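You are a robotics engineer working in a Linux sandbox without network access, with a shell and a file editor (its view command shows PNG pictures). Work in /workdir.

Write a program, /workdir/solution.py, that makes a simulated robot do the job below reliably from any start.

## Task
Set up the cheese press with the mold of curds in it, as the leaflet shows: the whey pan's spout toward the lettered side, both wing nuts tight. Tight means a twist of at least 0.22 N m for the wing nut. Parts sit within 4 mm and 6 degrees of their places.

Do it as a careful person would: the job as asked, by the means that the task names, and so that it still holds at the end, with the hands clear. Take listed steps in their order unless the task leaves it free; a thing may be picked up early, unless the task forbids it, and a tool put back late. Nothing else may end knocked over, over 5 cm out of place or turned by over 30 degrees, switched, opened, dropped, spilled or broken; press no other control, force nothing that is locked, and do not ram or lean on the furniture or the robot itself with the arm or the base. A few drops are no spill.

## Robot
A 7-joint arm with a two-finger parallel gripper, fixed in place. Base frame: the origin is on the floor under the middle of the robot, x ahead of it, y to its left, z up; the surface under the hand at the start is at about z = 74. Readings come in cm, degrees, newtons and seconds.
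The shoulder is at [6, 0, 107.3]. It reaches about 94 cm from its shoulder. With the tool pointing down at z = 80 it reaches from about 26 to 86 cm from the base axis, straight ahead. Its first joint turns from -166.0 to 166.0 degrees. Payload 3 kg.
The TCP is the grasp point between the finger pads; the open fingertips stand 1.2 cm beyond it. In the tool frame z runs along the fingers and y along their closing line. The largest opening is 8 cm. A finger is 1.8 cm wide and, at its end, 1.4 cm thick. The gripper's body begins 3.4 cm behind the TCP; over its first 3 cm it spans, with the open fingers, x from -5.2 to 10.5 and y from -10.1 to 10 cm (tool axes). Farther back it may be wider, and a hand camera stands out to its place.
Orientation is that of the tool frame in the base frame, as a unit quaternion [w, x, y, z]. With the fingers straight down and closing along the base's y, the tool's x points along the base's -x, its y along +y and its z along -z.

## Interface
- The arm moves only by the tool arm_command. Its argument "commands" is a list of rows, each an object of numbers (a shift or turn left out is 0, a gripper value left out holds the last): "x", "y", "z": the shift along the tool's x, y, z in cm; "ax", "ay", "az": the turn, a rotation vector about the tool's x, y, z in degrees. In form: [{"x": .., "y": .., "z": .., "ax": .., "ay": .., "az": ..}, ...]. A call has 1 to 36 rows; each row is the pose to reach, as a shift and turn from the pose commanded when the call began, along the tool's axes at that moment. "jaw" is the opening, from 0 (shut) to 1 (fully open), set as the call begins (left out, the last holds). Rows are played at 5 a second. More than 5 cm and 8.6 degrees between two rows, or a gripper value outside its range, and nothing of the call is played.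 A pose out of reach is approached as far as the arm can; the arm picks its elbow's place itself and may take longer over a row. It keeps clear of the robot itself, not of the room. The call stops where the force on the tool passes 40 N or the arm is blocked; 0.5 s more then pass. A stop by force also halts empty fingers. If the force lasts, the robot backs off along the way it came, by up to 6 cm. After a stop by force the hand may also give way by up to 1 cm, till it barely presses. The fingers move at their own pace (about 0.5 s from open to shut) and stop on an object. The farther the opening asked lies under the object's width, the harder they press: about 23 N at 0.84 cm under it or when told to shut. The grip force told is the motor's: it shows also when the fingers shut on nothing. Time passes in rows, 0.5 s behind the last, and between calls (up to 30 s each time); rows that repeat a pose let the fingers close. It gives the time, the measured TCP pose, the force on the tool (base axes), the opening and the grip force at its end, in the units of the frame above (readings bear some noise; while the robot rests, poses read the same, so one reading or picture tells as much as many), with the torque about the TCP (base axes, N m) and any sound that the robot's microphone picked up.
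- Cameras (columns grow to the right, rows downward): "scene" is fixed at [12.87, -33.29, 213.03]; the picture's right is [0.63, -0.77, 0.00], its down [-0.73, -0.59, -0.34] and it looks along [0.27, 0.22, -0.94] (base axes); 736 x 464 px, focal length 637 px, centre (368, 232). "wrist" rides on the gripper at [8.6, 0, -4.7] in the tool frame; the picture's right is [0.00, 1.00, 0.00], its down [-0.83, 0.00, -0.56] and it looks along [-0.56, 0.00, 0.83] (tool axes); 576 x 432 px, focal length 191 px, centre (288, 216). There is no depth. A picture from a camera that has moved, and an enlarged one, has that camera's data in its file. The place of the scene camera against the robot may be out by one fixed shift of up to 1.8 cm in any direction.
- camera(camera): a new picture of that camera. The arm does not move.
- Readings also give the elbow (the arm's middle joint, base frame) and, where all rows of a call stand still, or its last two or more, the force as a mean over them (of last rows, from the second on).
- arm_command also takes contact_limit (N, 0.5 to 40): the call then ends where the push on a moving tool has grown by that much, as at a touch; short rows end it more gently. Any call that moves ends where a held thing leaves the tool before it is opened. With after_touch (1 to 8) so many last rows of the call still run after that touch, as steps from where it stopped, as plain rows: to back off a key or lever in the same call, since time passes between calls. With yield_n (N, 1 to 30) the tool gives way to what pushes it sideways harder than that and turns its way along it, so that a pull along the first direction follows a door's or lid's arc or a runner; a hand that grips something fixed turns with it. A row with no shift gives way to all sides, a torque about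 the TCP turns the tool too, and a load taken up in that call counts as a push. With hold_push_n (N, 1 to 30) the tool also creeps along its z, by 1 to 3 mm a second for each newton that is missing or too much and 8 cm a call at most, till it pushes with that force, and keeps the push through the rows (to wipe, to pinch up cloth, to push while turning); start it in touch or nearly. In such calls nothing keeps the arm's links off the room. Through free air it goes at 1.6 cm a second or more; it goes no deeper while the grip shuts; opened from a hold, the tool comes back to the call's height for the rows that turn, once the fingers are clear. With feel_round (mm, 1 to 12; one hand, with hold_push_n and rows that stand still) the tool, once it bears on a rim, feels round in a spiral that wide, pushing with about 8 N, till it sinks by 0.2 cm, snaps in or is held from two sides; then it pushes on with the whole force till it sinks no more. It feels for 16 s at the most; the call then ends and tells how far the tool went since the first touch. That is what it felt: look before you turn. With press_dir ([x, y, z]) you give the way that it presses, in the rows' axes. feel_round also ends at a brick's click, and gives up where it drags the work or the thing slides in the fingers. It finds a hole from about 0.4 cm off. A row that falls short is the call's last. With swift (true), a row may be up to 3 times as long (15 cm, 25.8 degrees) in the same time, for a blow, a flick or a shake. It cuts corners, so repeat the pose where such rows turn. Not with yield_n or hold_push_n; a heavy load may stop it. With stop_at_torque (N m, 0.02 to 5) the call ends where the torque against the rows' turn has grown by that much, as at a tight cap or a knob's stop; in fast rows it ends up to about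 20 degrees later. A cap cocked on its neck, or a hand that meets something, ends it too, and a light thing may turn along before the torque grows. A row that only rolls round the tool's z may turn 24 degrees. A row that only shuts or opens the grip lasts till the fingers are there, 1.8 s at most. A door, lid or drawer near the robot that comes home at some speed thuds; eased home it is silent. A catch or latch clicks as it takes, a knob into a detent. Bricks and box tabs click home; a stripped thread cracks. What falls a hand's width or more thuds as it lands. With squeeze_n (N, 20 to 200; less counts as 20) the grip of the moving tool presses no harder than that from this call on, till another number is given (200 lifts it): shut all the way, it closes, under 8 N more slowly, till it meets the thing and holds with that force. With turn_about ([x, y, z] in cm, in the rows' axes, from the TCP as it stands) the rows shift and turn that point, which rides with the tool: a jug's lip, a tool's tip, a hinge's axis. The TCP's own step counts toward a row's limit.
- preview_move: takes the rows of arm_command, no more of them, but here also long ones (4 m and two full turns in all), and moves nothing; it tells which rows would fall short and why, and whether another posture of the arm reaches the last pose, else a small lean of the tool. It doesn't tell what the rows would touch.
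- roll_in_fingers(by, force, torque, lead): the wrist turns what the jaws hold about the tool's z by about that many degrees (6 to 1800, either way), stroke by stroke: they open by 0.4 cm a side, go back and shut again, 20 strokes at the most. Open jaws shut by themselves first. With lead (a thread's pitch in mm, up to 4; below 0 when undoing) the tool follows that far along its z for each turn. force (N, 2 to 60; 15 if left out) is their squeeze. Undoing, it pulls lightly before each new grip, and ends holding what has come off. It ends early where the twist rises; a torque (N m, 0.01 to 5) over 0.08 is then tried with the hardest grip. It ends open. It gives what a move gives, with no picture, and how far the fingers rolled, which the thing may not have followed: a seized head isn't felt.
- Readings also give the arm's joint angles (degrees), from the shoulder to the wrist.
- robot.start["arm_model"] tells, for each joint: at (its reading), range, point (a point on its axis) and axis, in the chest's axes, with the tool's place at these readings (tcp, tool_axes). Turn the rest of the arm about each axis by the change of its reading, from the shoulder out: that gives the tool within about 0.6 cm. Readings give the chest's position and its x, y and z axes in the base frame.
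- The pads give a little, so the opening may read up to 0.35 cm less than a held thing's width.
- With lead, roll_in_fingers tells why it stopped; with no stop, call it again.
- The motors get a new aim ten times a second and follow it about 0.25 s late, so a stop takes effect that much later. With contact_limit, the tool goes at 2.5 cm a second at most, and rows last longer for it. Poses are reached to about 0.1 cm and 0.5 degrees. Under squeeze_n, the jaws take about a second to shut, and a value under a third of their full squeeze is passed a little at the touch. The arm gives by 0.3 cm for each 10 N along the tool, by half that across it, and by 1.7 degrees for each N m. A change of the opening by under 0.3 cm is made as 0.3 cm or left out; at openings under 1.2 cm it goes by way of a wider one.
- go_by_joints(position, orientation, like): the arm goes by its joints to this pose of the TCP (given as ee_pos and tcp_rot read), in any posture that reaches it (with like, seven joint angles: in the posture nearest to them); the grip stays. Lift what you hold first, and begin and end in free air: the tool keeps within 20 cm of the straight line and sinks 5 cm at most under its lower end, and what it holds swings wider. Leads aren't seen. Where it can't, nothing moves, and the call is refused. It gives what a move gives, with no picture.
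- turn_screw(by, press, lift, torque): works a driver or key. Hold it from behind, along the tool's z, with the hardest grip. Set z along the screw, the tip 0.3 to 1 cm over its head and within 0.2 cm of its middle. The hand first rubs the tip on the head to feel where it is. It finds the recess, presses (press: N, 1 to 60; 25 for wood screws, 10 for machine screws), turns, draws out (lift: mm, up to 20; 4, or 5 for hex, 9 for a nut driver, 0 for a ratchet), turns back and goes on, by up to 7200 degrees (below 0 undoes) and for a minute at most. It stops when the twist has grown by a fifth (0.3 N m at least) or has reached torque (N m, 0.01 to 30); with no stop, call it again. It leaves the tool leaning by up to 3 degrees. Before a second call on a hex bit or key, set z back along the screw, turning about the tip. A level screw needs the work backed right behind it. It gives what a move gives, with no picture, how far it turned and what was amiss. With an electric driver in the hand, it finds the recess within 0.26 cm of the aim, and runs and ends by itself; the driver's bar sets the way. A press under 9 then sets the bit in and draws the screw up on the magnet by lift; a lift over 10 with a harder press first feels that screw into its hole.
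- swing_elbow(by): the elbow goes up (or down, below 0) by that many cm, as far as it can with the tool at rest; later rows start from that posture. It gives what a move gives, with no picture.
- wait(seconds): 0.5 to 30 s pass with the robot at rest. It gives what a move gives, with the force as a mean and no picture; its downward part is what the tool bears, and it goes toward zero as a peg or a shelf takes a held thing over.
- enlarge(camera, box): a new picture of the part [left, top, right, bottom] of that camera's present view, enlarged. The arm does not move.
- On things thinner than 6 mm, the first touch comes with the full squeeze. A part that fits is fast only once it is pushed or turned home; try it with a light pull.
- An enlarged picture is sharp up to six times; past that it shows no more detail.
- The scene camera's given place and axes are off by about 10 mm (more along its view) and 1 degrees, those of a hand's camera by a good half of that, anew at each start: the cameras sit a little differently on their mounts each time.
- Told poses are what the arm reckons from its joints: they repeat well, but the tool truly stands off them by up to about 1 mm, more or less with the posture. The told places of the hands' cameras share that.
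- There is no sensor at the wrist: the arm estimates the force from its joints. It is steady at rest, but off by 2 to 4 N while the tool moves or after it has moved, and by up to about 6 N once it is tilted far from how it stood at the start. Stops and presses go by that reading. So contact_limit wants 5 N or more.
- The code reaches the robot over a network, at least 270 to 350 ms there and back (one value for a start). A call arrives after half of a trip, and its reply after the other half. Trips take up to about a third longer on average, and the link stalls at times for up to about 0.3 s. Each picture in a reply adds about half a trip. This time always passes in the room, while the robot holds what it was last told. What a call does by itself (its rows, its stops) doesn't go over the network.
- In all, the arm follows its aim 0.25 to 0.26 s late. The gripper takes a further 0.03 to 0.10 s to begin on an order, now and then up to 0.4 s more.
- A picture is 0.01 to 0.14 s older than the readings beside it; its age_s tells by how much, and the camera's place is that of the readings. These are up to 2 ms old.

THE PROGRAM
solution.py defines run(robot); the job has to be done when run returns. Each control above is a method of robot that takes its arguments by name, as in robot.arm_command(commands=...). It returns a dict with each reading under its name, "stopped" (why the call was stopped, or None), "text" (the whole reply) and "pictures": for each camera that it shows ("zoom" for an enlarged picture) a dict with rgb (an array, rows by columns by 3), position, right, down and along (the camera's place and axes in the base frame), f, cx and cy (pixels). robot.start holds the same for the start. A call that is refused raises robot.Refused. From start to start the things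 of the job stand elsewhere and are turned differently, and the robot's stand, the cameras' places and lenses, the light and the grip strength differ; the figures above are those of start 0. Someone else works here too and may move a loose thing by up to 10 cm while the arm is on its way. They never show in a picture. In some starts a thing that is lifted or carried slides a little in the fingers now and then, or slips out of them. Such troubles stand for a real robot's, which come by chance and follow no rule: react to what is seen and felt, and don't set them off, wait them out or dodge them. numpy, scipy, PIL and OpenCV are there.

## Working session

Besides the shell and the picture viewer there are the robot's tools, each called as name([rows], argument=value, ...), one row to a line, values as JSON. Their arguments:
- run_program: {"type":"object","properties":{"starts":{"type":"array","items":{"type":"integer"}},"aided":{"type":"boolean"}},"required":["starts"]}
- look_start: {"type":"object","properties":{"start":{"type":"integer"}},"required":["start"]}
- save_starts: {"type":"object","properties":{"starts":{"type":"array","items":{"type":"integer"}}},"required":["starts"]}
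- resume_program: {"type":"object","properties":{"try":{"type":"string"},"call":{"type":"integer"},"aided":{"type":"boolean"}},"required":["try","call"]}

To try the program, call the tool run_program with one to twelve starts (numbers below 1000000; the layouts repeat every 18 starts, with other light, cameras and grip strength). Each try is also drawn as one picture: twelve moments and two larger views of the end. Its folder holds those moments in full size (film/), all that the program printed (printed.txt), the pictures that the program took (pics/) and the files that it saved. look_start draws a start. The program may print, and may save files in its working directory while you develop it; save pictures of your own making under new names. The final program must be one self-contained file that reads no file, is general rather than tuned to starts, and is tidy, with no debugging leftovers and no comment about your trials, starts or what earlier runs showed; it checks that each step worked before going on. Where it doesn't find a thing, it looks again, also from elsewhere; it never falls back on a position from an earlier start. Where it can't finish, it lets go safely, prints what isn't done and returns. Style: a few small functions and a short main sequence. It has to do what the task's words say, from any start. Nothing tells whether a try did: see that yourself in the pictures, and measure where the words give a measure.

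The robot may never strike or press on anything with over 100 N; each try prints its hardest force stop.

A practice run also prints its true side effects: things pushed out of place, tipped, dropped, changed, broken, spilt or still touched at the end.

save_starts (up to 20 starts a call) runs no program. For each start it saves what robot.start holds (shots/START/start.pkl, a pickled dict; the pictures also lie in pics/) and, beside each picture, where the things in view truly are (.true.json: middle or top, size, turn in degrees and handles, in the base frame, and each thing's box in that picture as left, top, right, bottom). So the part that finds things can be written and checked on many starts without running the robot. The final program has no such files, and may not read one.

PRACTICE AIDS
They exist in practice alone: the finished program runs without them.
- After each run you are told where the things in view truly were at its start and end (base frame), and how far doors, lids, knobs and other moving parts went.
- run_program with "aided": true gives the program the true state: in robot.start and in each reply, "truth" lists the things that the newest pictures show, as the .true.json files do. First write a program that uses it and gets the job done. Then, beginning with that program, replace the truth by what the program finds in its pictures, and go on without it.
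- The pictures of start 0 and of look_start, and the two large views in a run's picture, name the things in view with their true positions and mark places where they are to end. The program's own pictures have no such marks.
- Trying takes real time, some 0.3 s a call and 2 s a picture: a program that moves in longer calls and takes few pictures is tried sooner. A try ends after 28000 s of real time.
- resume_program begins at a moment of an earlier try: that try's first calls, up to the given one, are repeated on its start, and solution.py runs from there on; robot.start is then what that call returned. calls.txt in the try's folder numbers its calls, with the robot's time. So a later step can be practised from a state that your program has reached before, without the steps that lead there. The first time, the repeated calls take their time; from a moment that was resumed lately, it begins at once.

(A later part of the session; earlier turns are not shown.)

```bash
cd /workdir; cat dev/src/10_geometry.py dev/src/20_parts.py dev/src/30_vision.py
```

```text
"""Sets up the cheese press as its leaflet shows and tightens both wing nuts.

The press and its parts are found by fitting their shapes to the pictures of the hand's camera. Each part is taken
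with the grip that leaves the arm most room, seen again in the fingers, let down by touch and seen in its place.
A step that does not work out is repeated from what the camera then shows.
"""
import collections
import contextlib
import functools
import itertools
from dataclasses import dataclass, replace

import cv2
import numpy as np
from scipy.optimize import least_squares
from scipy.spatial import ConvexHull, cKDTree
from scipy.spatial.transform import Rotation

# ---------------------------------------------------------------- poses (4 x 4, cm, degrees)


def pose(x=0.0, y=0.0, z=0.0, rx=0.0, ry=0.0, rz=0.0):
    """A shift and a rotation vector as a pose."""
    t = np.eye(4)
    t[:3, :3] = Rotation.from_rotvec([rx, ry, rz], degrees=True).as_matrix()
    t[:3, 3] = x, y, z
    return t


def unpose(t):
    return np.r_[t[:3, 3], Rotation.from_matrix(t[:3, :3]).as_rotvec(degrees=True)]


def inv(t):
    return np.linalg.inv(t)


def apply(t, points):
    return np.asarray(points, float) @ t[:3, :3].T + t[:3, 3]


def unit(v):
    return v / (np.linalg.norm(v, axis=-1, keepdims=True) + 1e-12)


def heading(v):
    return np.degrees(np.arctan2(v[1], v[0]))


def wrap(angle, period=360):
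    return (angle + period / 2) % period - period / 2


def near(a, b, shift, turn):
    step = unpose(inv(a) @ b)
    return np.linalg.norm(step[:3]) < shift and np.linalg.norm(step[3:]) < turn


def apart(a, b):
    return np.linalg.norm(a[:2, 3] - b[:2, 3])


def raised(at, by):
    return pose(z=by) @ at


# ---------------------------------------------------------------- shapes


def hull(points):
    """Vertices and outward triangles of a convex solid."""
    points = np.array(points, float)
    solid = ConvexHull(points)
    faces = solid.simplices.copy()
    a, b, c = points[faces].transpose(1, 0, 2)
    flipped = np.sum(np.cross(b - a, c - a) * solid.equations[:, :3], axis=1) < 0
    faces[flipped] = faces[flipped, ::-1]
    return points, faces


def block(xs, ys, zs, chamfer=0.0):
    corners = np.array(list(itertools.product(xs, ys, zs)), float)
    inward = chamfer * np.sign(corners.mean(axis=0) - corners)
    return hull(np.vstack([corners + inward * keep for keep in 1 - np.eye(3)]) if chamfer else corners)


def lathe(profile, sides=40, x=0.0):
    """A (radius, z) profile, outside going up, turned round the z axis; four sides make it square."""
    turn = (np.arange(sides) + 0.5) * 2 * np.pi / sides
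    grow = 2 ** 0.5 if sides == 4 else 1
    points = [(x + grow * r * np.cos(a), grow * r * np.sin(a), z) for r, z in profile for a in turn]
    faces = []
    for ring, k in itertools.product(range(0, len(points) - sides, sides), range(sides)):
        a, b = ring + k, ring + (k + 1) % sides
        faces += [(a, b, b + sides), (a, b + sides, a + sides)]
    return np.array(points), np.array(faces)


class Shape:
    """A triangle mesh that knows which of its edges can show in a picture."""

    def __init__(self, *pieces):
        starts = np.cumsum([0] + [len(points) for points, _ in pieces])
        self.points = np.vstack([points for points, _ in pieces])
        faces = np.vstack([faces + start for (_, faces), start in zip(pieces, starts)])
        a, b, c = self.points[faces].transpose(1, 0, 2)
        normals = np.cross(b - a, c - a)
        real = np.linalg.norm(normals, axis=1) > 1e-9
        self.faces, normals = faces[real], unit(normals[real])
        sides = {}
        for face, normal in zip(self.faces, normals):
            for edge in itertools.combinations(sorted(face), 2):
                sides.setdefault(edge, []).append(normal)
        sides = {edge: n for edge, n in sides.items() if len(n) == 2 and n[0] @ n[1] < 0.9999}
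        self.edges, self.normals = np.array(list(sides)), np.array(list(sides.values()))
        self.sharp = np.sum(self.normals[:, 0] * self.normals[:, 1], axis=1) < 0.5
        self.low, self.high = self.points.min(axis=0), self.points.max(axis=0)

    def cloud(self):
        """Points on the surface, about 0.6 cm apart."""
        corners = self.points[self.faces]
        areas = np.linalg.norm(np.cross(corners[:, 1] - corners[:, 0], corners[:, 2] - corners[:, 0]), axis=1)
        random = np.random.default_rng(0)
        picks = random.choice(len(areas), int(8 * areas.sum()), p=areas / areas.sum())
        points = np.einsum('nk,nkj->nj', random.dirichlet([1, 1, 1], len(picks)), corners[picks])
        return points[np.unique(np.round(points / 0.6), axis=0, return_index=True)[1]]

    def outline(self, eye):
        """The end points' indices of the contours and creases that face an eye."""
        facing = np.einsum('eij,ej->ei', self.normals, eye - self.points[self.edges[:, 0]]) > 0
        return self.edges[(facing[:, 0] != facing[:, 1]) | (self.sharp & facing.all(axis=1))]

    def hides(self, eye, points):
        """Which of the points the shape hides from an eye."""
        a, b, c = (self.points[self.faces] - eye).transpose(1, 0, 2)
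        volume = np.sum(a * np.cross(b, c), axis=1)
        a, b, c, volume = (v[volume < 0] for v in (a, b, c, volume))
        rays = points - eye
        rays = rays - 0.08 * unit(rays)
        u, v, w = (rays @ np.cross(p, q).T for p, q in ((a, b), (b, c), (c, a)))
        return ((u <= 0) & (v <= 0) & (w <= 0) & (u + v + w < volume)).any(axis=1)


# ---------------------------------------------------------------- the things of the job
# Each frame has its origin under the thing's middle. In the press's frame the rods stand on the
# x axis, and the lettered side, the one with the two short cleats, faces -y, as the pan's spout does.

TABLE, SHOULDER = 74.0, np.array([6.0, 0.0])
BOARD, ROD_X, ROD_TOP = 3.38, 9.5, 23.13
PITCH = 0.125


def press_shape():
    cleat = BOARD, BOARD + 0.83
    pieces = [block((-12.96, 12.96), (-7.98, 8.47), (0, BOARD), 0.21), block((-4.48, 4.48), (6.52, 7.47), cleat, 0.16)]
    for s in (-1, 1):
        pieces += [block((s * 6.33, s * 7.27), (-4.47, 4.47), cleat, 0.16),
                   block((s * 3.03, s * 5.47), (-7.28, -6.33), cleat, 0.16),
                   lathe([(0.755, BOARD), (0.755, 4.0), (0, 4.0)], 6, s * ROD_X),
                   lathe([(0.405, 4.0), (0.405, ROD_TOP - 0.23), (0.303, ROD_TOP), (0, ROD_TOP)], 24, s * ROD_X)]
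    return Shape(*pieces)


def pan_shapes():
    """The whole pan, and its spout alone."""
    out = -9.35, -6.05
    spout = [block((-1.35, 1.35), out, (0.2, 0.4))] + [block((s * 1.17, s * 1.36), out, (0.2, 1.2)) for s in (-1, 1)]
    return Shape(lathe([(6.06, 0), (6.06, 1.97), (5.82, 1.97), (5.82, 0.4), (0, 0.4)], 4), *spout), Shape(*spout)


def bar_shape(width, height):
    holes = [lathe([(0.6, height), (0.52, height), (0.52, 0)], 24, s * ROD_X) for s in (-1, 1)]
    return Shape(block((-11.79, 11.79), (-width / 2, width / 2), (0, height)), *holes)


def nut_shape():
    wing = [(0.7, 1.25), (1.41, 2.42), (2.18, 2.42), (2.37, 1.62), (1.94, 0.82), (0.9, 0.45)]
    wings = [hull([(s * x, y, z) for x, z in wing for y in (-0.17, 0.17)]) for s in (-1, 1)]
    return Shape(lathe([(0.43, 0), (1.07, 0), (0.8, 1.25), (0.43, 1.25), (0.43, 0)], 32), *wings)


def on_table(at):
    return pose(*at[:2, 3], TABLE, rz=heading(at[:2, 0]))


def tool_pose(x, y, z, yaw=0.0, tilt=0.0):
    """Fingers down, the camera's side toward yaw; a positive tilt raises the camera's side."""
    return pose(x, y, z, rz=yaw) @ pose(rx=180) @ pose(ry=tilt)


@dataclass(eq=False)
class Grip:
    """A way to take a part: to 'seat' it, 'park' it in a better place or 'rake' it nearer.

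    A fallen part is brought back to a release angle, from which it settles: a light one by a 'turn' in the air, and a
    heavy one by a 'tip' over its edge.
    """
    at: np.ndarray          # the tool in the part's frame
    width: float
    opening: float
    cost: float = 0.0
    use: str = 'seat'
    pull: float = 0.0       # how far the hand draws back in raking, or else from how far back it comes in level
    release: float = 0.0
    becomes: object = None  # the kind that a turn leaves, unless that is the upright one

    def drawn(self, tool, share=1.0):
        return pose(*-share * self.pull * unit(tool[:2, 2]))


def grips(width, opening, places, tilts=(0,), yaws=(0,), use='seat', **more):
    cost = {'park': 1, 'rake': 5 - more.get('pull', 0) / 4, 'tip': more.get('release', 0) / 100}.get(use, 0)
    return [Grip(tool_pose(*place, yaw, tilt), width, opening, cost + 0.1 * n + abs(tilt - tilts[0]) / 40, use, **more)
            for (n, place), tilt, yaw in itertools.product(enumerate(places), tilts, yaws)]


def bar_grips(width, height):
    """The tilt shows the camera one hole and keeps the camera over that hole's rod."""
    found = grips(width, width + 2.0, [(x, 0, height) for x in (0.5, 1.5, 2.5)], (18, 26))
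    found += grips(width, width + 2.4, [(x, 0, height + 0.1) for x in (0, 2.5, -2.5, 4.5, -4.5)],
                   (0, 20, -20, 35), use='park')
    for pull, (behind, z, tilts) in itertools.product((7.5, 4.5), ((1.8, 1.85, (30, 40)), (1.3, 2.4, (48,)))):
        found += grips(0, 7.0, [(x, width / 2 + behind, z) for x in (0, 6, -6)], tilts, (90,), 'rake', pull=pull)
    return found


@dataclass(eq=False)
class Kind:
    name: str
    shape: Shape
    period: int         # the least turn after which it looks the same; 0 if it is round
    tint: tuple         # brightness, redness and blueness against the table's, as logarithms
    level: float        # the height at which its footprint is looked for
    entry: float = 0.0  # how far over its seat its foot first meets something
    grips: list = ()
    clear: float = 1.0  # the share of its shape's edges that show well
    squeeze: int = 200
    settle: float = 1.0  # how far it may shift in the fingers without sliding, against a large part
    upright: object = None  # for a fallen part: the kind that it was, and the angle by which it lies tipped toward +y
    angle: float = 0.0

    def turns(self, step=0):
        """The turns that leave it as it is, or with a step those that do not."""
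        return np.arange(0, self.period or 1, step) if step else np.arange(0, 360, self.period or 15)

    def resting(self, angle):
        """The pose in which it touches the table when it is tipped by an angle."""
        points = apply(pose(rx=-angle), self.shape.points)
        return pose(0, -(points[:, 1].min() + points[:, 1].max()) / 2, -points[:, 2].min(), rx=-angle)

    def fallen(self, period, angle, ways, clear=1.0):
        shape = Shape((apply(self.resting(angle), self.shape.points), self.shape.faces))
        return replace(self, shape=shape, period=period, level=0.4 * shape.high[2], grips=ways, clear=clear,
                       upright=self, angle=angle)

    def tipped(self, angle):
        """How a fallen part moves when it is tipped back to an angle."""
        return self.upright.resting(angle) @ inv(self.upright.resting(self.angle))


TAN = 0.1, 0.085, -0.16
PRESS = Kind('press', press_shape(), 360, TAN, 3.0)
LEAFLET = Kind('leaflet', Shape(hull([(x, y + d, z) for x in (-21, 21) for y, z in ((-7.4, 0.15), (7.4, 26.3))
                                      for d in (0, 0.05)])),
               360, (0.2, -0.05, 0.11), 0.0)
PAN_SHAPE, SPOUT = pan_shapes()
PAN = Kind('whey pan', PAN_SHAPE, 360, (0.05, -0.09, 0.18), 1.0, 0.9,
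           grips(0.24, 2.0, [(0, 6, 2.25), (2, 6, 2.25), (-2, 6, 2.25), (3.2, -6, 2.25), (-3.2, -6, 2.25)],
                 (0, 12, -12), (0, 180))
           + grips(0.24, 2.0, [(6, 0, 2), (-6, 0, 2)], (0, 20), (90, 270), use='park'))
MOLD = Kind('mold', Shape(lathe([(0, 0), (5.26, 0), (5.26, 8.17), (4.91, 8.17), (4.91, 5.4), (0, 5.4)], 64)),
            0, (0.1, -0.04, 0.07), 4.0, 1.9, grips(0.35, 2.6, [(0, 5.08, 7.6)], (0, 15, 30), (0, 180)))
FOLLOWER = Kind('follower disc',
                Shape(lathe([(0, 0), (4.55, 0), (4.8, 0.25), (4.8, 1.48), (1.1, 1.48), (1.1, 3.08), (0.9, 3.28),
                             (0, 3.28)], 64)),
                0, TAN, 1.2, 2.8, grips(2.2, 4.6, [(0, 0, 3.05)], (0, 12, -12, 24, 36)))
PUSHER = Kind('pusher block',
              Shape(lathe([(0, 3), (1.41, 0), (2.66, 0), (2.7, 0.04), (2.7, 4.28), (2.59, 4.39), (0, 4.39)], 48)),
              0, (-0.65, 0.24, -0.08), 2.2, 1.9, grips(5.4, 7.8, [(0, 0, 3.8)], (0, 12, -12, 24, -24, 36, 48)))
PRESSURE_BAR = Kind('pressure bar', bar_shape(4.18, 1.78), 180, TAN, 1.2, 8.2, bar_grips(4.2, 1.7))
SPRING = Kind('spring', Shape(lathe([(0.72, 0), (0.9, 0), (1.0, 0.13), (1.0, 3.27), (0.72, 3.27), (0.72, 0)], 24)),
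              0, (-0.2, -0.05, 0.12), 1.9, 6.4,
              grips(2.0, 4.0, [(0, 0, 3.5)], (0, 12, -12, 24, -24, 36)), 0.85, settle=0.3)
TOP_BAR = Kind('top bar', bar_shape(3.0, 1.59), 180, (-0.6, 0.55, 0.0), 1.0, 3.0, bar_grips(3.0, 1.65))
NUT = Kind('wing nut', nut_shape(), 180, (-0.75, 0.15, -0.42), 1.2, 1.4,
           grips(4.8, 6.8, [(0, 0, 2.0)], yaws=(90,))
           + grips(4.8, 6.8, [(0, 0, 2.0)], (15, -15, 30), (90,), use='park')
           + grips(0.34, 2.4, [(1.7, 0, 2.3)], (0, 15, -15, 30), (0, 180), use='park'), squeeze=20, settle=0.5)
LYING_SPRING = SPRING.fallen(180, 90, grips(2.0, 4.0, [(0, 1.2, 1.65)], (-30,), (90,), 'turn', release=4)
                             + grips(2.0, 4.0, [(0, 0, 1.6)], (0, 20, 35), (90,), 'park')
                             + grips(3.4, 5.4, [(0, 0, 1.6)], (0, 20, 35), use='park'), 0.7)
LYING_NUT = NUT.fallen(360, 110.4, grips(4.8, 6.8, [(0, 0.51, 1.56)], (-28,), (90,), 'turn', release=32)
                       + grips(4.8, 6.8, [(0, 0.52, 1.42)], (0, 12), (90, 270), 'park'))
UPTURNED_NUT = NUT.fallen(180, 180,
                          grips(4.8, 6.8, [(0, 0, 1.65)], (-10,), (90,), 'turn', release=158, becomes=LYING_NUT)
                          + grips(4.8, 6.8, [(0, 0, 1.6)], (0, 15, 30), (90,), 'park'))
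LYING_PUSHER = PUSHER.fallen(360, 90, grips(5.4, 7.8, [(0, 1.2, 3.3)], (-35,), (90,), 'turn')
                             + grips(5.4, 7.8, [(0, 0, 3.3)], (0, 25), (90, 270), 'park'))
UPTURNED_PUSHER = PUSHER.fallen(0, 180, grips(5.4, 7.8, [(0, 0.6, 3.6)], (-30,), (90,), 'turn', release=100,
                                              becomes=LYING_PUSHER)
                                + grips(5.4, 7.8, [(0, 0, 3.8)], (0, 25), use='park'), 0.87)
LYING_MOLD = MOLD.fallen(360, 90, [grip for release in (4, 35) for grip in grips(
    0.5, 2.6, [(5.05, 3.8, 5.26), (-5.05, 3.8, 5.26)], (44, 54), (270,), 'tip', pull=2.5, release=release)])
FALLEN = [LYING_SPRING, LYING_NUT, UPTURNED_NUT, LYING_PUSHER, UPTURNED_PUSHER, LYING_MOLD]
LARGEST_FIRST = [PAN, MOLD, PRESSURE_BAR, TOP_BAR, FOLLOWER, PUSHER, NUT, NUT, SPRING, SPRING]
ROD_END = Shape(lathe([(0.405, -1.2), (0.405, -0.23), (0.303, 0), (0, 0)], 24))

# The leaflet's steps: each part, and its place along the rods' line and over the table.
STEPS = [(PAN, 0, BOARD), (MOLD, 0, 3.8), (FOLLOWER, 0, 9.15), (PUSHER, 0, 10.63), (PRESSURE_BAR, 0, 15.0),
         (SPRING, -ROD_X, 16.8), (SPRING, ROD_X, 16.8), (TOP_BAR, 0, 20.2), (NUT, -ROD_X, 21.8), (NUT, ROD_X, 21.8)]


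@dataclass(eq=False)
class Thing:
    kind: Kind
    at: np.ndarray
    seated: bool = False

    @property
    def points(self):
        return apply(self.at, self.kind.shape.points)


@functools.cache
def hand_shape(opening):
    """The hand as its camera sees it, a little oversize."""
    pieces = [block((-2.1, 2.1), (-10, 10), (-11, -3.4))]
    for s in (-1, 1):
        def corners(profile):
            return [(x, s * (opening / 2 + y), z) for x in (-1.05, 1.05) for y, z in profile]
        pieces += [hull(corners([(-0.05, 1.25), (1.5, 1.25), (1.5, -0.6), (-0.05, -0.6)])),
                   hull(corners([(0.7, -0.4), (1.7, -0.4), (2.9, -2.2), (2.9, -3.5), (1.2, -3.5), (1.2, -2.0)]))]
    return Shape(*pieces)


# ---------------------------------------------------------------- fitting shapes to pictures

CAMERA = pose(8.58, 0, -4.7, ry=-34.2) @ pose(rz=90)
LEVEL = np.array([1.0, 1.0, 0, 0, 0, 1.0])


class View:
    """A picture of the hand's camera; `at` is the camera's pose once its mount's error is taken out."""

    def __init__(self, picture, mount, opening):
        self.rgb, self.f = picture['rgb'], picture['f']
        self.centre = np.array([picture['cx'], picture['cy']]) - 0.5
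        self.size = np.array(self.rgb.shape[1::-1])
        self.told = pose(*picture['position'])
        axes = np.array([picture['right'], picture['down'], picture['along']]).T
        self.told[:3, :3] = Rotation.from_matrix(axes).as_matrix()
        self.at, self.tool = self.told @ mount, self.told @ inv(CAMERA)
        self.hand = hand_shape(round(opening, 1))

    def project(self, points):
        return self.f * points[..., :2] / np.maximum(points[..., 2:], 0.1) + self.centre

    def pixels(self, points):
        return self.project(apply(inv(self.at), points))

    def shows(self, pixels, border=3):
        return ((pixels > border) & (pixels < self.size - 1 - border)).all(axis=-1)

    def scale(self, point):
        """Pixels per cm at a point."""
        return self.f / max(apply(inv(self.at), point)[2], 3)

    def edges(self, shape, at, others=(), count=400):
        """Points along the shape's visible edges, and the edges' directions, in the shape's frame."""
        eye, to_camera = self.at[:3, 3], inv(self.at) @ at
        ends = shape.points[shape.outline(apply(inv(at), eye))]
        lengths = np.linalg.norm(ends[:, 1] - ends[:, 0], axis=1)
        marks = (np.arange(3 * count) + 0.5) * lengths.sum() / (3 * count)
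        k = np.searchsorted(np.cumsum(lengths), marks)
        along = unit(ends[k, 1] - ends[k, 0])
        points = ends[k, 1] - along * (np.cumsum(lengths)[k] - marks)[:, None]
        seen = self.shows(self.project(apply(to_camera, points)))
        points, along = points[seen], along[seen]
        pixels = self.project(apply(to_camera, points))
        apart = np.unique(np.round(pixels / 2), axis=0, return_index=True)[1]
        apart = np.sort(apart)[::max(1, round(len(apart) / count))]
        points, along = points[apart], along[apart]
        for cover, cover_at in [(shape, at), (self.hand, self.tool), *others]:
            seen = ~cover.hides(apply(inv(cover_at), eye), apply(inv(cover_at) @ at, points))
            points, along = points[seen], along[seen]
        return points, along

    def lines(self, points, along, at):
        """The pixels of edge points and the edges' normals there."""
        pixels = self.pixels(apply(at, points))
        return pixels, unit(self.pixels(apply(at, points + 0.02 * along)) - pixels)[:, ::-1] * [1, -1]

    def patch(self, pixels, margin):
        """The smoothed part of the picture round some pixels, and the pixel of its corner."""
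        corners = pixels.min(axis=0) - margin - 6, pixels.max(axis=0) + margin + 6
        low, high = np.clip(corners, 0, self.size - 1).astype(int)
        part = self.rgb[low[1]:high[1] + 1, low[0]:high[0] + 1]
        return cv2.GaussianBlur(np.sqrt(part + np.float32(10)), (0, 0), 0.8), low

    def nearest_edges(self, pixels, normals, reach):
        """How far along each normal the picture has an edge, and how strong that is (0 to 1)."""
        steps = np.arange(-reach - 1.5, reach + 1.6, 0.5)
        image, corner = self.patch(pixels, reach + 3)
        line = pixels[:, None] - corner + steps[:, None] * normals[:, None]
        aside = (normals[:, ::-1] * [1.5, -1.5])[:, None]
        profile = sum(sample(image, line + k * aside, cv2.INTER_CUBIC) for k in (-1, 0, 1)) / 3
        slope = np.linalg.norm(profile[:, 2:] - profile[:, :-2], axis=2)
        left, middle, right, steps = slope[:, :-2], slope[:, 1:-1], slope[:, 2:], steps[2:-2]
        peaks = np.where((middle >= left) & (middle >= right), middle, 0)
        best = np.arange(len(pixels)), (peaks * np.exp(-(steps / reach) ** 2)).argmax(axis=1)
        bend = np.minimum(left[best] - 2 * middle[best] + right[best], -1e-6)
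        offsets = steps[best[1]] + np.clip(0.25 * (left[best] - right[best]) / bend, -0.25, 0.25)
        return offsets, np.clip((peaks[best] - 0.15) / 0.45, 0, 1)


def edge_field(image, blur):
    """The edges' directions as doubled angles, so that both signs of contrast count alike."""
    field, power = np.zeros((*image.shape[:2], 2), np.float32), 0.1
    for channel in range(3):
        gx, gy = (cv2.Sobel(image[..., channel], cv2.CV_32F, *order, scale=1 / 8) for order in ((1, 0), (0, 1)))
        field[..., 0] += gx * gx - gy * gy
        field[..., 1] += 2 * gx * gy
        power += gx * gx + gy * gy
    field *= (max(blur, 1.5) / power)[..., None]
    return cv2.GaussianBlur(field, (0, 0), blur, dst=field)


def sample(image, pixels, method=cv2.INTER_LINEAR):
    return cv2.remap(image, pixels.astype(np.float32), None, method, borderMode=cv2.BORDER_REPLICATE)


def search(shape, at, views, ranges, step, others=(), pivot=None):
    """The best pose on a grid of shifts (cm) and turns (degrees) in the pivot's frame."""
    pivot = at if pivot is None else pivot
    arm = np.linalg.norm(apply(inv(pivot) @ at, shape.cloud)[:, :2], axis=1).max()
    steps = [step] * 3 + [np.degrees(step / arm)] * 3
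    axes = [np.linspace(-r, r, 2 * int(np.ceil(r / s)) + 1) for r, s in zip(ranges, steps)]
    grid = np.array(list(itertools.product(*axes)))
    turns, scores = Rotation.from_rotvec(grid[:, 3:], degrees=True).as_matrix(), np.zeros(len(grid))

    def pixels(view, points, chunk):
        moved = apply(inv(pivot) @ at, points) @ turns[chunk].transpose(0, 2, 1) + grid[chunk, None, :3]
        return view.pixels(apply(pivot, moved))

    for view in views:
        points, along = view.edges(shape, at, others, 160)
        if len(points) < 10:
            continue
        blur = max(0.8, 0.55 * step * view.scale(at[:3, 3]))
        box = list(itertools.product(*zip(points.min(axis=0), points.max(axis=0))))
        image, corner = view.patch(pixels(view, box, slice(None)).reshape(-1, 2), 3 * blur)
        field = edge_field(image, blur)
        for chunk in np.array_split(np.arange(len(grid)), len(grid) // 500 + 1):
            first = pixels(view, points, chunk)
            tx, ty = np.moveaxis(unit(pixels(view, points + 0.05 * along, chunk) - first), -1, 0)
            found = sample(field, first - corner) * view.shows(first)[..., None]
            scores[chunk] += np.mean(found[..., 0] * (ty * ty - tx * tx) - found[..., 1] * 2 * tx * ty, axis=1)
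    return pivot @ pose(*grid[scores.argmax()]) @ inv(pivot) @ at


def fit(shape, at, views, spread=LEVEL, reach=0.3, others=(), pivot=None, mount=None):
    """Pulls the shape's edges onto the pictures' edges. Gives its pose and the share of edges found.

    spread tells how far the pose may be off, in the pivot's frame. With mount, the camera's mount
    error is fitted along with it, and that matrix and the views are updated.
    """
    pivot = at if pivot is None else pivot
    spread = np.r_[spread, np.repeat([1.5, 1.0], 3) * (mount is not None)]
    free, x, start = spread > 0, np.zeros(12), np.eye(4) if mount is None else mount.copy()

    def arrange(values):
        x[free] = values
        if mount is not None:
            mount[:] = start @ pose(*x[6:])
            for view in views:
                view.at = view.told @ mount
        return pivot @ pose(*x[:6]) @ inv(pivot) @ at

    def misfit(values):
        now, errors = arrange(values), [values / spread[free]]
        for view, points, pixels, normals, weight, span in matches:
            error = 3 * np.sum((view.pixels(apply(now, points)) - pixels) * normals, axis=1) / span
            errors.append(np.sign(error) * np.sqrt(weight * np.log1p(error ** 2)))
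        return np.concatenate(errors)

    for share in (1, 0.7, 0.45, 0.3, 0.2, 0.1):
        now, matches, found = arrange(x[free]), [], []
        for view in views:
            points, along = view.edges(shape, now, others)
            if len(points) < 10:
                continue
            scale = view.scale(apply(now, points.mean(axis=0)))
            span = max(2.0, max(share * reach, 0.07) * scale)
            pixels, normals = view.lines(points, along, now)
            offsets, strength = view.nearest_edges(pixels, normals, span)
            targets = pixels + offsets[:, None] * normals
            matches.append((view, points, targets, normals, strength * 60 / len(points), span))
            found.append(strength * (np.abs(offsets) < max(1.0, 0.045 * scale)))
        if not matches:
            return at, 0.0
        solved = least_squares(misfit, x[free], method='lm', x_scale=spread[free], max_nfev=5 * (free.sum() + 1))
        now = arrange(solved.x)
    return now, float(np.concatenate(found).mean())


def locate(kind, at, views, shift, turn=0.0, others=()):
    """The pose of a level thing that lies within shift (cm) and turn (degrees) of a guess."""
    turn, step = turn * bool(kind.period), max(shift / 7, 0.1)
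    at = search(kind.shape, at, views, [shift, shift, 0, 0, 0, turn], step, others)
    if step > 0.15:
        ranges = [2 * step, 2 * step, 0, 0, 0, min(turn, 20 * step)]
        at = search(kind.shape, at, views, ranges, max(step / 3, 0.1), others)
    at, quality = fit(kind.shape, at, views, [1, 1, 0, 0, 0, 5 * bool(kind.period)], 0.15, others)
    return at, quality / kind.clear


def tilt(kind, at, views, others):
    """The same for a thing that may be tilted, from its best level pose."""
    turn = bool(kind.period)
    at = search(kind.shape, at, views, [1.5, 1.5, 0.5, 24, 24, 0], 0.5, others)
    at = search(kind.shape, at, views, [0.5, 0.5, 0.5, 4, 4, 4 * turn], 0.25, others)
    at, quality = fit(kind.shape, at, views, [1, 1, 1, 5, 5, 5 * turn], 0.3, others)
    return at, quality / kind.clear
```

```bash
cd /workdir; cat dev/src/40_find.py dev/src/50_arm.py
```

```text
# ---------------------------------------------------------------- finding things on the table

CELL = 0.4
CHART = np.dstack(np.meshgrid(np.arange(-30, 115, CELL), np.arange(-80, 110, CELL)))
AWAY = np.linalg.norm(CHART - SHOULDER, axis=2)


def paint(mask, pixels, faces):
    for corners in (16 * pixels[faces].clip(-5000, 5000)).astype(np.int32):
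        cv2.fillConvexPoly(mask, corners, 1, shift=4)
    return mask


def silhouette(view, shape, at):
    return paint(np.zeros(view.rgb.shape[:2], np.uint8), view.pixels(apply(at, shape.points)), shape.faces)


def widened(mask, cells):
    return cv2.distanceTransform(np.uint8(mask == 0), cv2.DIST_L2, 5) <= cells


def chart_pixels(view, level):
    return view.pixels(np.dstack([CHART, np.full(AWAY.shape, TABLE + level)]))


def tints(view):
    """The picture's colours, at half its size, against the table's, which is the commonest one near the hand."""
    logs = np.log(cv2.pyrDown(view.rgb) + np.float32(8)) @ np.float32([[1 / 3, 1, 0], [1 / 3, -1, -1], [1 / 3, 0, 1]])
    pixels = chart_pixels(view, 0)
    nearby = view.shows(pixels) & (AWAY > 35) & (AWAY < 80) & (np.linalg.norm(CHART - view.tool[:2, 3], axis=2) < 50)
    found = sample(logs, pixels / 2)[nearby][::20]
    tree = cKDTree(found[:, 1:])
    commonest = found[tree.query_ball_point(found[:, 1:], 0.02, return_length=True).argmax(), 1:]
    return logs - np.median(found[tree.query_ball_point(commonest, 0.03)], axis=0)


def likeness(colours, tint):
    """How much (0 to 1) the colours are like a tint, or like its blend with the table's."""
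    size = np.hypot(*tint[1:])
    share = colours[..., 1:] @ tint[1:] / size ** 2
    aside = np.linalg.norm(colours[..., 1:] - share[..., None] * tint[1:], axis=-1)
    return (np.clip(np.minimum(2 * share - 0.5, 4.5 - 2 * share), 0, 1)
            * np.exp(-(aside / (0.02 + 0.3 * size)) ** 2 - ((colours[..., 0] - tint[0]) / 0.7) ** 4))


def bareness(colours):
    return np.clip(2 - np.linalg.norm(colours[..., 1:], axis=-1) / 0.03, 0, 1) * (np.abs(colours[..., 0] + 0.1) < 0.55)


def main_patch(mask):
    """The convex hull of a mask's largest patch, less its thin runners."""
    outlines = cv2.findContours(np.uint8(mask), cv2.RETR_EXTERNAL, cv2.CHAIN_APPROX_SIMPLE)[0]
    patch = cv2.fillPoly(np.zeros(mask.shape, np.uint8), sorted(outlines, key=cv2.contourArea)[-1:], 1)
    core = cv2.findNonZero(np.uint8(~widened(patch == 0, 6 / CELL)))
    return mask if core is None else widened(cv2.fillConvexPoly(0 * patch, cv2.convexHull(core), 1), 6.8 / CELL)


def repeats(found, things):
    return sum(t.kind is found.kind and near(t.at, found.at, 1.5, 60 if t.kind.period else np.inf) for t in things)


class Survey:
    """What wide pictures show of the table, apart from the hand and the things that are known."""

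    def __init__(self, views, known, top=None):
        self.views, self.known, self.tints = views, [], [tints(view) for view in views]
        self.covers = [silhouette(view, view.hand, view.tool) for view in views]
        self.top = main_patch(cv2.blur(self.chart(bareness, 0), (9, 9)) > 0.7) if top is None else top
        for thing in known:
            self.explain(thing)

    def explain(self, thing):
        self.known.append((thing.kind.shape, thing.at))
        for view, cover in zip(self.views, self.covers):
            cover |= cv2.dilate(silhouette(view, thing.kind.shape, thing.at), np.ones((7, 7)))

    def mean(self, measure, pixels, unseen=0.0, axis=()):
        """A measure of the colours at each picture's pixels, as a mean over the pictures that show them."""
        total, count = 0.01 * unseen, 0.01
        for view, tint, cover, where in zip(self.views, self.tints, self.covers, pixels):
            shown = view.shows(where) * (sample(cover, where) == 0)
            total, count = total + np.sum(measure(sample(tint, where / 2)) * shown, axis), count + np.sum(shown, axis)
        return np.float32(total / count)

    def chart(self, measure, level, unseen=0.0):
        return self.mean(measure, [chart_pixels(view, level) for view in self.views], unseen)

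    def guesses(self, kind):
        """Poses at which a footprint is filled with the kind's colour and has bare table round it."""
        alike = self.chart(lambda colours: likeness(colours, kind.tint), kind.level)
        bare = self.chart(bareness, kind.level, 0.8)
        inland = ~widened(~self.top, (2 + kind.level) / CELL) & (AWAY < 102)
        half, gap = int((np.abs(kind.shape.points[:, :2]).max() * 1.2 + kind.level + 3) / CELL), 0.5 + 0.7 * kind.level
        found, best = [], []
        for turn in kind.turns(5 if half > 30 else 20):
            corners = apply(pose(rz=turn), kind.shape.points)[:, :2] / CELL + half
            inside = paint(np.zeros((2 * half + 1,) * 2, np.uint8), corners, kind.shape.faces)
            ring = widened(inside, (gap + 1.5) / CELL) & ~widened(inside, gap / CELL)
            score = cv2.filter2D(alike, -1, inside / inside.sum()) * cv2.filter2D(bare, -1, ring / ring.sum()) * inland
            peaks = (score == cv2.dilate(score, np.ones((9, 9)))) & (score > 0.12)
            found += [(value, pose(*place, TABLE, rz=turn)) for value, place in zip(score[peaks], CHART[peaks])]
        found.sort(key=lambda guess: -guess[0])
        same_turn = 45 if half > 30 and kind.period == 360 else np.inf
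        for value, at in found[:200]:
            if value > 0.4 * found[0][0] and not any(near(at, other, 3.5, same_turn) for _, other in best):
                best.append((value, at))
        return best[:8]

    def colour_share(self, kind, at):
        cloud = kind.shape.cloud[::len(kind.shape.cloud) // 300 + 1]
        pixels = [view.pixels(apply(at, cloud)) - 1e4 * kind.shape.hides(apply(inv(at), view.at[:3, 3]), cloud)[:, None]
                  for view in self.views]
        return self.mean(lambda colours: likeness(colours, kind.tint), [p[None] for p in pixels], axis=None)

    def judge(self, kind, at, least):
        """The thing that fits best near a guess, and how sure that is (0 to 1)."""
        shift = 6.0 if kind is LEAFLET else 1.0 + 0.4 * kind.level
        turn = 7 if kind.shape.high[0] > 5 and not kind.upright else 30
        at, quality = locate(kind, at, self.views, shift, turn, self.known)
        return quality * self.colour_share(kind, at) * (quality > least), Thing(kind, at)

    def find(self, kind, least=0.45, fallen=(), refuted=()):
        """The surest thing of a kind that is not yet known, or None. Finds that a close look refuted count less."""
        best, thing = 0.12, None
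        for value, at in self.guesses(kind):
            if value ** 0.5 > best:
                lying = [(other, at @ pose(rz=turn)) for other in fallen for turn in other.turns(45)]
                for start in [(kind, at)] + lying:
                    score, found = self.judge(*start, least)
                    score *= value ** 0.5 / 2 ** repeats(found, refuted)
                    if score > best:
                        best, thing = score, found
        if thing:
            self.explain(thing)
        return thing

    def find_askew(self, kind, things, place, height=2.2):
        """The surest thing of a kind that rests on other things, up to some height over a place, or None."""
        others = [(t.kind.shape, t.at) for t in things]

        def rated(at, quality):
            shown, whole = (sum(len(view.edges(kind.shape, at, covers)[0]) for view in self.views)
                            for covers in (others, ()))
            score = quality * self.colour_share(kind, at) * shown / max(whole, 1)
            return 0.0 if repeats(Thing(kind, at), things) else score, at

        starts = itertools.product((0, -3.4, 3.4), (0, -3.4, 3.4), (0, height / 2, height))
        found = [rated(*locate(kind, place @ pose(*start), self.views, 1.8, 90, others)) for start in starts]
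        found += [rated(*tilt(kind, at, self.views, others)) for _, at in sorted(found, key=lambda f: -f[0])[:4]]
        score, at = max(found, key=lambda f: f[0])
        NOTE(' ASKEW', score, at[:3, 3], 'tilt', np.degrees(np.arccos(min(at[2, 2], 1))))
        return Thing(kind, at) if score > 0.25 else None

    def clutter(self):
        """Where something of some size that is no part of the job stands on the table."""
        foreign = np.uint8((self.chart(bareness, 0, 1) < 0.3) & self.top & (AWAY > 55))
        return widened(cv2.erode(foreign, np.ones((9, 9))), 6 / CELL)

    def scenery(self):
        """Points on the clutter, and on walls along the table's far edges."""
        rim = cv2.findContours(np.uint8(self.top), cv2.RETR_EXTERNAL, cv2.CHAIN_APPROX_NONE)[0][0][::4, 0]
        rim = CHART[rim[:, 1], rim[:, 0]]
        along = np.roll(rim, 2, axis=0) - np.roll(rim, -2, axis=0)
        walls = rim[rim[:, 0] * along[:, 1] > rim[:, 1] * along[:, 0]]
        clutter = CHART[::4, ::4][self.clutter()[::4, ::4]]
        return np.vstack([np.c_[places, np.full(len(places), TABLE + z)] for places, top in ((walls, 70), (clutter, 12))
                          for z in np.arange(0, top, 1.6)])


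# ---------------------------------------------------------------- the arm


class Trouble(Exception):
    """A step did not work out."""


class Arm:
    """Moves the tool in the base frame and takes pictures; `at` is where the tool is believed to be."""

    def __init__(self, robot):
        self.robot, self.mount, self.bias = robot, np.eye(4), np.zeros(3)
        self.lens = robot.start['pictures']['wrist']
        self.take(robot.start)

    def take(self, reading, aim=None):
        """Readings are noisy, so the aim counts as reached unless they clearly differ from it."""
        self.reading = reading
        w, x, y, z = reading['tcp_rot']
        self.at = pose(*(reading['ee_pos'] + self.bias))
        self.at[:3, :3] = Rotation.from_quat([x, y, z, w]).as_matrix()
        if aim is not None and not reading['stopped'] and near(self.at, aim, 0.25, 1.2):
            self.at = aim
        return reading['stopped']

    @property
    def width(self):
        return self.reading['grip_width']

    @property
    def holds(self):
        return self.width > 0.12

    @property
    def torque(self):
        return self.reading['moment'][2]

    @property
    def joints(self):
        return np.array(self.reading['joint angles'])

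    @property
    def twist(self):
        return polar(self.at, self.joints[6])[3]

    def view(self, picture):
        view = View(picture, self.mount, self.width)
        self.bias += 0.3 * (view.tool[:3, 3] - self.reading['ee_pos'] - self.bias)
        self.at = view.tool
        return view

    def look(self, points=None, margin=1.0):
        """A picture, enlarged so that it holds the points and a margin (cm) round them."""
        if points is not None:
            size = np.array(self.lens['rgb'].shape[1::-1])
            points = apply(inv(self.at @ CAMERA @ self.mount), points)
            depth = np.maximum(points[:, 2:], 1.0)
            pixels = self.lens['f'] * points[:, :2] / depth + size / 2
            slack = self.lens['f'] * margin / depth
            low, high = np.clip((pixels - slack).min(axis=0), 0, size), np.clip((pixels + slack).max(axis=0), 0, size)
            half = size / 2 * max(1 / 6, ((high - low) / size).max())
            middle = np.clip((low + high) / 2, half, size - half)
            if half[0] < 0.47 * size[0]:
                box = np.r_[middle - half, middle + half].round().tolist()
                return self.view(self.robot.enlarge(camera='wrist', box=box)['pictures']['zoom'])
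        return self.view(self.robot.camera(camera='wrist')['pictures']['wrist'])

    def panorama(self):
        """A picture with three times the detail, put together from enlarged parts of evened brightness."""
        whole = self.robot.camera(camera='wrist')['pictures']['wrist']
        rgb = cv2.resize(whole['rgb'], None, fx=3, fy=3, interpolation=cv2.INTER_CUBIC)
        height, width = whole['rgb'].shape[:2]
        for left, top in itertools.product((0, width, 2 * width), (0, height)):
            box = [left / 3, top / 3, (left + width) / 3, (top + height) / 3]
            part = self.robot.enlarge(camera='wrist', box=box)['pictures']['zoom']['rgb']
            tile = rgb[top:top + height, left:left + width]
            wanted, given = (cv2.blur(image + np.float32(5), (81, 81)) for image in (tile, part))
            tile[:] = np.clip(part * wanted / given, 0, 255)
        return self.view({**whole, 'rgb': rgb, **{key: 3 * whole[key] for key in ('f', 'cx', 'cy')}})

    def play(self, steps, **options):
        rows = [dict(zip(('x', 'y', 'z', 'ax', 'ay', 'az'), map(float, step))) for step in steps]
        return self.take(self.robot.arm_command(commands=rows, **options), self.at @ pose(*steps[-1]))

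    def move(self, goal, speed=14.0, **options):
        """A straight move that starts and ends softly (speed in cm/s). Gives why it stopped, if it did."""
        step = unpose(inv(self.at) @ goal)
        rows = min(int(max(np.linalg.norm(step[:3]) * 5 / speed, np.linalg.norm(step[3:]) / 5)) + 1, 36)
        share = np.arange(1, rows + 1) / rows if 'contact_limit' in options else eased(rows)
        return self.play(np.outer(share, step), **options)

    def go(self, goal, speed=14.0):
        """A move through free air."""
        self.move(goal, speed)
        self.expect(goal)

    def sink(self, goal, touch=12):
        """A slow move down among the things, which ends at any touch."""
        self.move(goal, 2.5, contact_limit=touch)
        self.expect(goal)

    def arc(self, goal, roll, bow):
        """A path round the robot's axis, bowed toward it by some cm, that brings the last joint to about roll."""
        begin, end = polar(self.at, self.joints[6]), polar(goal, roll)
        length = np.abs(end - begin) * [np.radians(max(begin[1], end[1])), 1, 1, 0, 0, 0] + [0, 3 * bow, 0, 0, 0, 0]
        turn = abs(end[0] - begin[0] + end[3] - begin[3]) + np.linalg.norm((end - begin)[4:])
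        shares = eased(int(max(np.linalg.norm(length) / 2.8, turn / 5)) + 2)
        path = begin + np.outer(shares, end - begin)
        path[:, 1] = np.maximum(path[:, 1] - bow * np.sin(np.pi * shares), np.minimum(path[:, 1], 38))
        return [unpolar(values) for values in path]

    def glide(self, path):
        for first in range(0, len(path), 36):
            if self.play([unpose(inv(self.at) @ at) for at in path[first:first + 36]]):
                break
        self.expect(path[-1])

    def roll_to(self, twist):
        turn = self.twist - twist
        goal, rows = self.at @ pose(rz=turn), int(abs(turn) / 20) + 1
        self.play([(0, 0, 0, 0, 0, turn * row / rows) for row in range(1, rows + 1)])
        self.expect(goal)

    def screw(self, angle, pace):
        """Rolls on along a nut's thread, by pace degrees a row. Gives whether the twist ended that early."""
        rows = int(angle / pace) + 1
        for part in np.array_split(np.full(rows, angle / rows), rows // 35 + 1):
            turns = np.cumsum([*part, 0])
            if self.play([(0, 0, PITCH * turn / 360, 0, 0, turn) for turn in turns], stop_at_torque=0.5):
                return True
        return False

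    def expect(self, goal):
        if self.reading['stopped'] or not near(self.at, goal, 1.0, 4.0):
            raise Trouble(f'the arm did not arrive ({self.reading["stopped"] or "out of reach"})')

    def swing(self, goal, joints):
        """A move by the joints, into a given posture."""
        x, y, z, w = Rotation.from_matrix(goal[:3, :3]).as_quat().tolist()
        try:
            reading = self.robot.go_by_joints(position=(goal[:3, 3] - self.bias).tolist(), orientation=[w, x, y, z],
                                              like=joints.tolist())
        except self.robot.Refused as refusal:
            raise Trouble(f'the arm cannot go there ({refusal})') from None
        self.take(reading, goal)
        self.expect(goal)

    def fingers(self, opening, **options):
        for _ in range(3):
            self.play(np.zeros((2, 6)), jaw=float(np.clip(opening / 8, 0, 1)), **options)
            if abs(self.width - opening) < 0.4 or self.reading['finger_force'] > 8:
                break


def eased(rows):
    share = np.arange(1, rows + 1) / rows
    return 3 * share ** 2 - 2 * share ** 3


def bearing(at):
    """A pose's azimuth and distance from the first joint's axis."""
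    out = at[:2, 3] - SHOULDER
    return heading(out), np.linalg.norm(out)


def polar(at, roll):
    """A tool pose as azimuth, radius, height, twist (the one nearest to the last joint's roll) and lean."""
    azimuth, radius = bearing(at)
    lean = Rotation.align_vectors(-at[:3, 2], [0, 0, 1])[0]
    twist = wrap(heading(lean.inv().apply(at[:3, 0])) - azimuth - 180 + roll) - roll
    return np.r_[azimuth, radius, at[2, 3], twist, apply(pose(rz=-azimuth), lean.as_rotvec(degrees=True))[:2]]


def unpolar(values):
    azimuth, radius, z, twist, rx, ry = values
    return pose(*SHOULDER, rz=azimuth) @ pose(radius, 0, z, rx, ry) @ tool_pose(0, 0, 0, 180 + twist)


def balls(xs, ys, zs, radius, margin):
    """Rows of (x, y, z, radius, wanted margin) that line a box."""
    axes = [np.linspace(min(v) + radius, max(v) - radius, int(np.ceil((np.ptp(v) - 2 * radius) / (1.4 * radius))) + 1)
            for v in (xs, ys, zs)]
    return [(*p, radius, margin) for p in itertools.product(*axes) if any(v in (a[0], a[-1]) for v, a in zip(p, axes))]


@functools.cache
def hand_balls(opening):
    """The hand, its camera and its fingers as balls."""
    rows = (balls((-2.1, 2.1), (-10.1, 10.1), (-10.5, -3.4), 1.2, 1.0)
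            + balls((-5.2, -2.4), (-1.6, 1.6), (-8.6, -4.7), 0.8, 1.0)
            + balls((-3, 3), (-9.5, 9.5), (-14.5, -10.5), 1.8, 1.2)
            + [(3 * np.cos(a), 3 * np.sin(a), z, 1.5, 1.2) for a in np.arange(12) * np.pi / 6 for z in (-11.8, -14)]
            + [(9.0, y, -6.7, 1.65, 1.0) for y in (-0.4, 0.4)]
            + [(x, 0, 0.4 * x - 10.7, 0.9, 1.0) for x in (3, 4.2, 5.4, 6.6)])
    for s in (-1, 1):
        inner = opening / 2
        rows += balls((-0.9, 0.9), (s * inner, s * (inner + 1.4)), (-0.5, 1.2), 0.45, 0.2)
        rows += [(x, s * (inner + y), z, 0.7, 0.4) for x in (-0.3, 0.3)
                 for y, z in ((1.5, -1.2), (2.1, -2.1), (2.1, -3))]
    return np.array(rows)


class Chain:
    """The arm's kinematics, worked out for many postures at once."""

    def __init__(self, start):
        model = start['arm_model']
        self.zero, self.limits = np.array(model['at']), np.array(model['range'])
        self.points, self.axes = np.array(model['point']) + start['chest position'], unit(np.array(model['axis']))
        self.tool = pose(*np.add(model['tcp'], start['chest position']))
        self.tool[:3, :3] = Rotation.from_matrix(np.array(model['tool_axes']).T).as_matrix()
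        wrist, ahead, left = self.points[5], self.axes[4], self.axes[5]
        forearm = [(0, 0, 5), (0, 4.5, 5), (0, 8.5, 5), (5, 9, 4), (10, 9, 4), (14, 8, 4.2),
                   (18, 5, 5.5), (23, 1, 6), (30, 0, 6)]
        head = [apply(self.tool, (0, 0, z)) for z in (-17, -21, -25)]
        self.balls = ([(4, wrist - back * ahead + side * left, r) for back, side, r in forearm]
                      + [(5, p, 4.8) for p in head + [(head[1] + wrist) / 2]])

    def links(self, joints):
        """For each posture and joint, how the link behind that joint has moved from the model's posture."""
        moves = np.tile(np.eye(4), (len(joints), 7, 1, 1))
        turns = Rotation.from_rotvec(((joints - self.zero)[..., None] * self.axes).reshape(-1, 3), degrees=True)
        moves[..., :3, :3] = turns.as_matrix().reshape(-1, 7, 3, 3)
        moves[..., :3, 3] = self.points - np.einsum('nkij,kj->nki', moves[..., :3, :3], self.points)
        for k in range(1, 7):
            moves[:, k] = moves[:, k - 1] @ moves[:, k]
        return moves

    def follow(self, goals, joints, rounds=6, weights=np.ones(7)):
        """Joint angles for tool poses, reached from the given ones by least motion, and their margins to the limits."""
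        for _ in range(rounds):
            moves = self.links(joints)
            axes = np.einsum('nkij,kj->nki', moves[..., :3, :3], self.axes)
            points = np.einsum('nkij,kj->nki', moves[..., :3, :3], self.points) + moves[..., :3, 3]
            tools = moves[:, 6] @ self.tool
            turn = Rotation.from_matrix(goals[:, :3, :3] @ tools[:, :3, :3].transpose(0, 2, 1)).as_rotvec()
            error = np.c_[goals[:, :3, 3] - tools[:, :3, 3], 30 * turn]
            slopes = np.dstack([np.cross(axes, tools[:, None, :3, 3] - points), 30 * axes]) * weights[:, None]
            damped = slopes.transpose(0, 2, 1) @ slopes + 0.5 * np.eye(6)
            step = np.degrees(slopes @ np.linalg.solve(damped, error[..., None]))[..., 0]
            joints = joints + step / np.maximum(1, np.abs(step).max(axis=1, keepdims=True) / 20)
            joints[:, 3] = np.maximum(joints[:, 3], 34)
        margins = np.minimum(joints - self.limits[:, 0], self.limits[:, 1] - joints) / [1, 1, 1, 0.4, 1, 1, 1]
        return joints, np.where(np.linalg.norm(error, axis=1) < 0.3, margins.min(axis=1), -1)

    def solve(self, goals, swivels):
        """The same for given angles of the third joint, which swings the elbow aside."""
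        azimuth = heading((goals[:, :2, 3] - SHOULDER).T)
        joints = np.tile([0.0, 10, 0, 110, 0, 60, 0], (len(goals), 1))
        joints[:, 0], joints[:, 2] = azimuth - swivels, swivels
        joints[:, 6] = azimuth - heading(goals[:, :2, 0].T) + 180
        joints = self.follow(goals, joints, 12, np.arange(7) != 2)[0]
        joints[:, 6] = wrap(joints[:, 6] - self.limits[6].mean()) + self.limits[6].mean()
        return self.follow(goals, joints, 3, np.arange(7) != 2)

    def room(self, joints, obstacles):
        """The forearm's and wrist's distance from the obstacles, in wanted margins."""
        moves = self.links(joints)
        gaps = [obstacles.query(moves[:, k, :3, :3] @ p + moves[:, k, :3, 3], distance_upper_bound=12)[0] - r
                for k, p, r in self.balls]
        return np.min(gaps, axis=0) / 2.0


def hand_room(tools, opening, obstacles):
    """The hand's distance from the obstacles and the table, in wanted margins, at these poses and over them."""
    rows = hand_balls(opening)
    centres = rows[:, :3] @ tools[:, :3, :3].transpose(0, 2, 1) + tools[:, None, :3, 3]
    gaps = np.min([obstacles.query(centres + [0, 0, up], distance_upper_bound=4)[0] for up in (0, 3, 7)], axis=0)
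    return ((np.minimum(gaps, centres[..., 2] - TABLE) - rows[:, 3]) / rows[:, 4]).min(axis=1)


@dataclass
class Stance:
    at: np.ndarray
    swivel: float = 0.0
    cost: float = 0.0


PARKING = 6.0  # what it costs, against an awkward stance, to set a part down and take it anew


@dataclass
class Plan:
    cost: float
    thing: Thing
    grip: Grip = None
    pick: Stance = None
    put: Stance = None


def best_stance(chain, tools, grip, obstacles):
    """Of several tool poses the one that the arm comes down to with most room; its cost is infinite if none will do."""
    tools = np.array(tools)
    hand = np.min([hand_room(np.array([grip.drawn(at, share) @ at for at in tools]), grip.opening, obstacles)
                   for share in (0, 1)], axis=0)
    picks, swivels = np.array(list(itertools.product(np.argsort(-hand, kind='stable'), (0, -25, 25, -45, 45)))).T
    usable = hand[picks] >= min(0.3, hand.max())
    tools, hand, swivels = tools[picks[usable]], hand[picks[usable]], swivels[usable]
    joints, margin, room = None, np.inf, np.inf
    for up, back in (1, 0), (0.65, 0), (0.4, 0), (0.2, 0), (0, 0), (0, 1), (0.2, 1), (0.4, 1):
        if back and not grip.pull:
            break
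        goals = np.array([raised(grip.drawn(at, back) @ at, up * max(TABLE + 27 - at[2, 3], 0)) for at in tools])
        joints, spare = chain.solve(goals, swivels) if joints is None else chain.follow(goals, joints)
        margin, room = np.minimum(margin, spare), np.minimum(room, chain.room(joints, obstacles))
    cramped = 3 * np.maximum(1.6 - hand, 0) ** 2 + 3 * np.maximum(1.6 - room, 0) ** 2
    strained = np.maximum(1 - margin / 25, 0) ** 2 + np.maximum(1 - (joints[:, 3] - 34) / 20, 0) ** 2
    costs = cramped + strained + np.abs(swivels) / 80 + np.abs(joints[:, 6] + 20) / 400
    costs[(np.minimum(hand, room) < 0.3) | (margin < 5)] = np.inf
    k = costs.argmin()
    return Stance(tools[k], swivels[k], costs[k])
```

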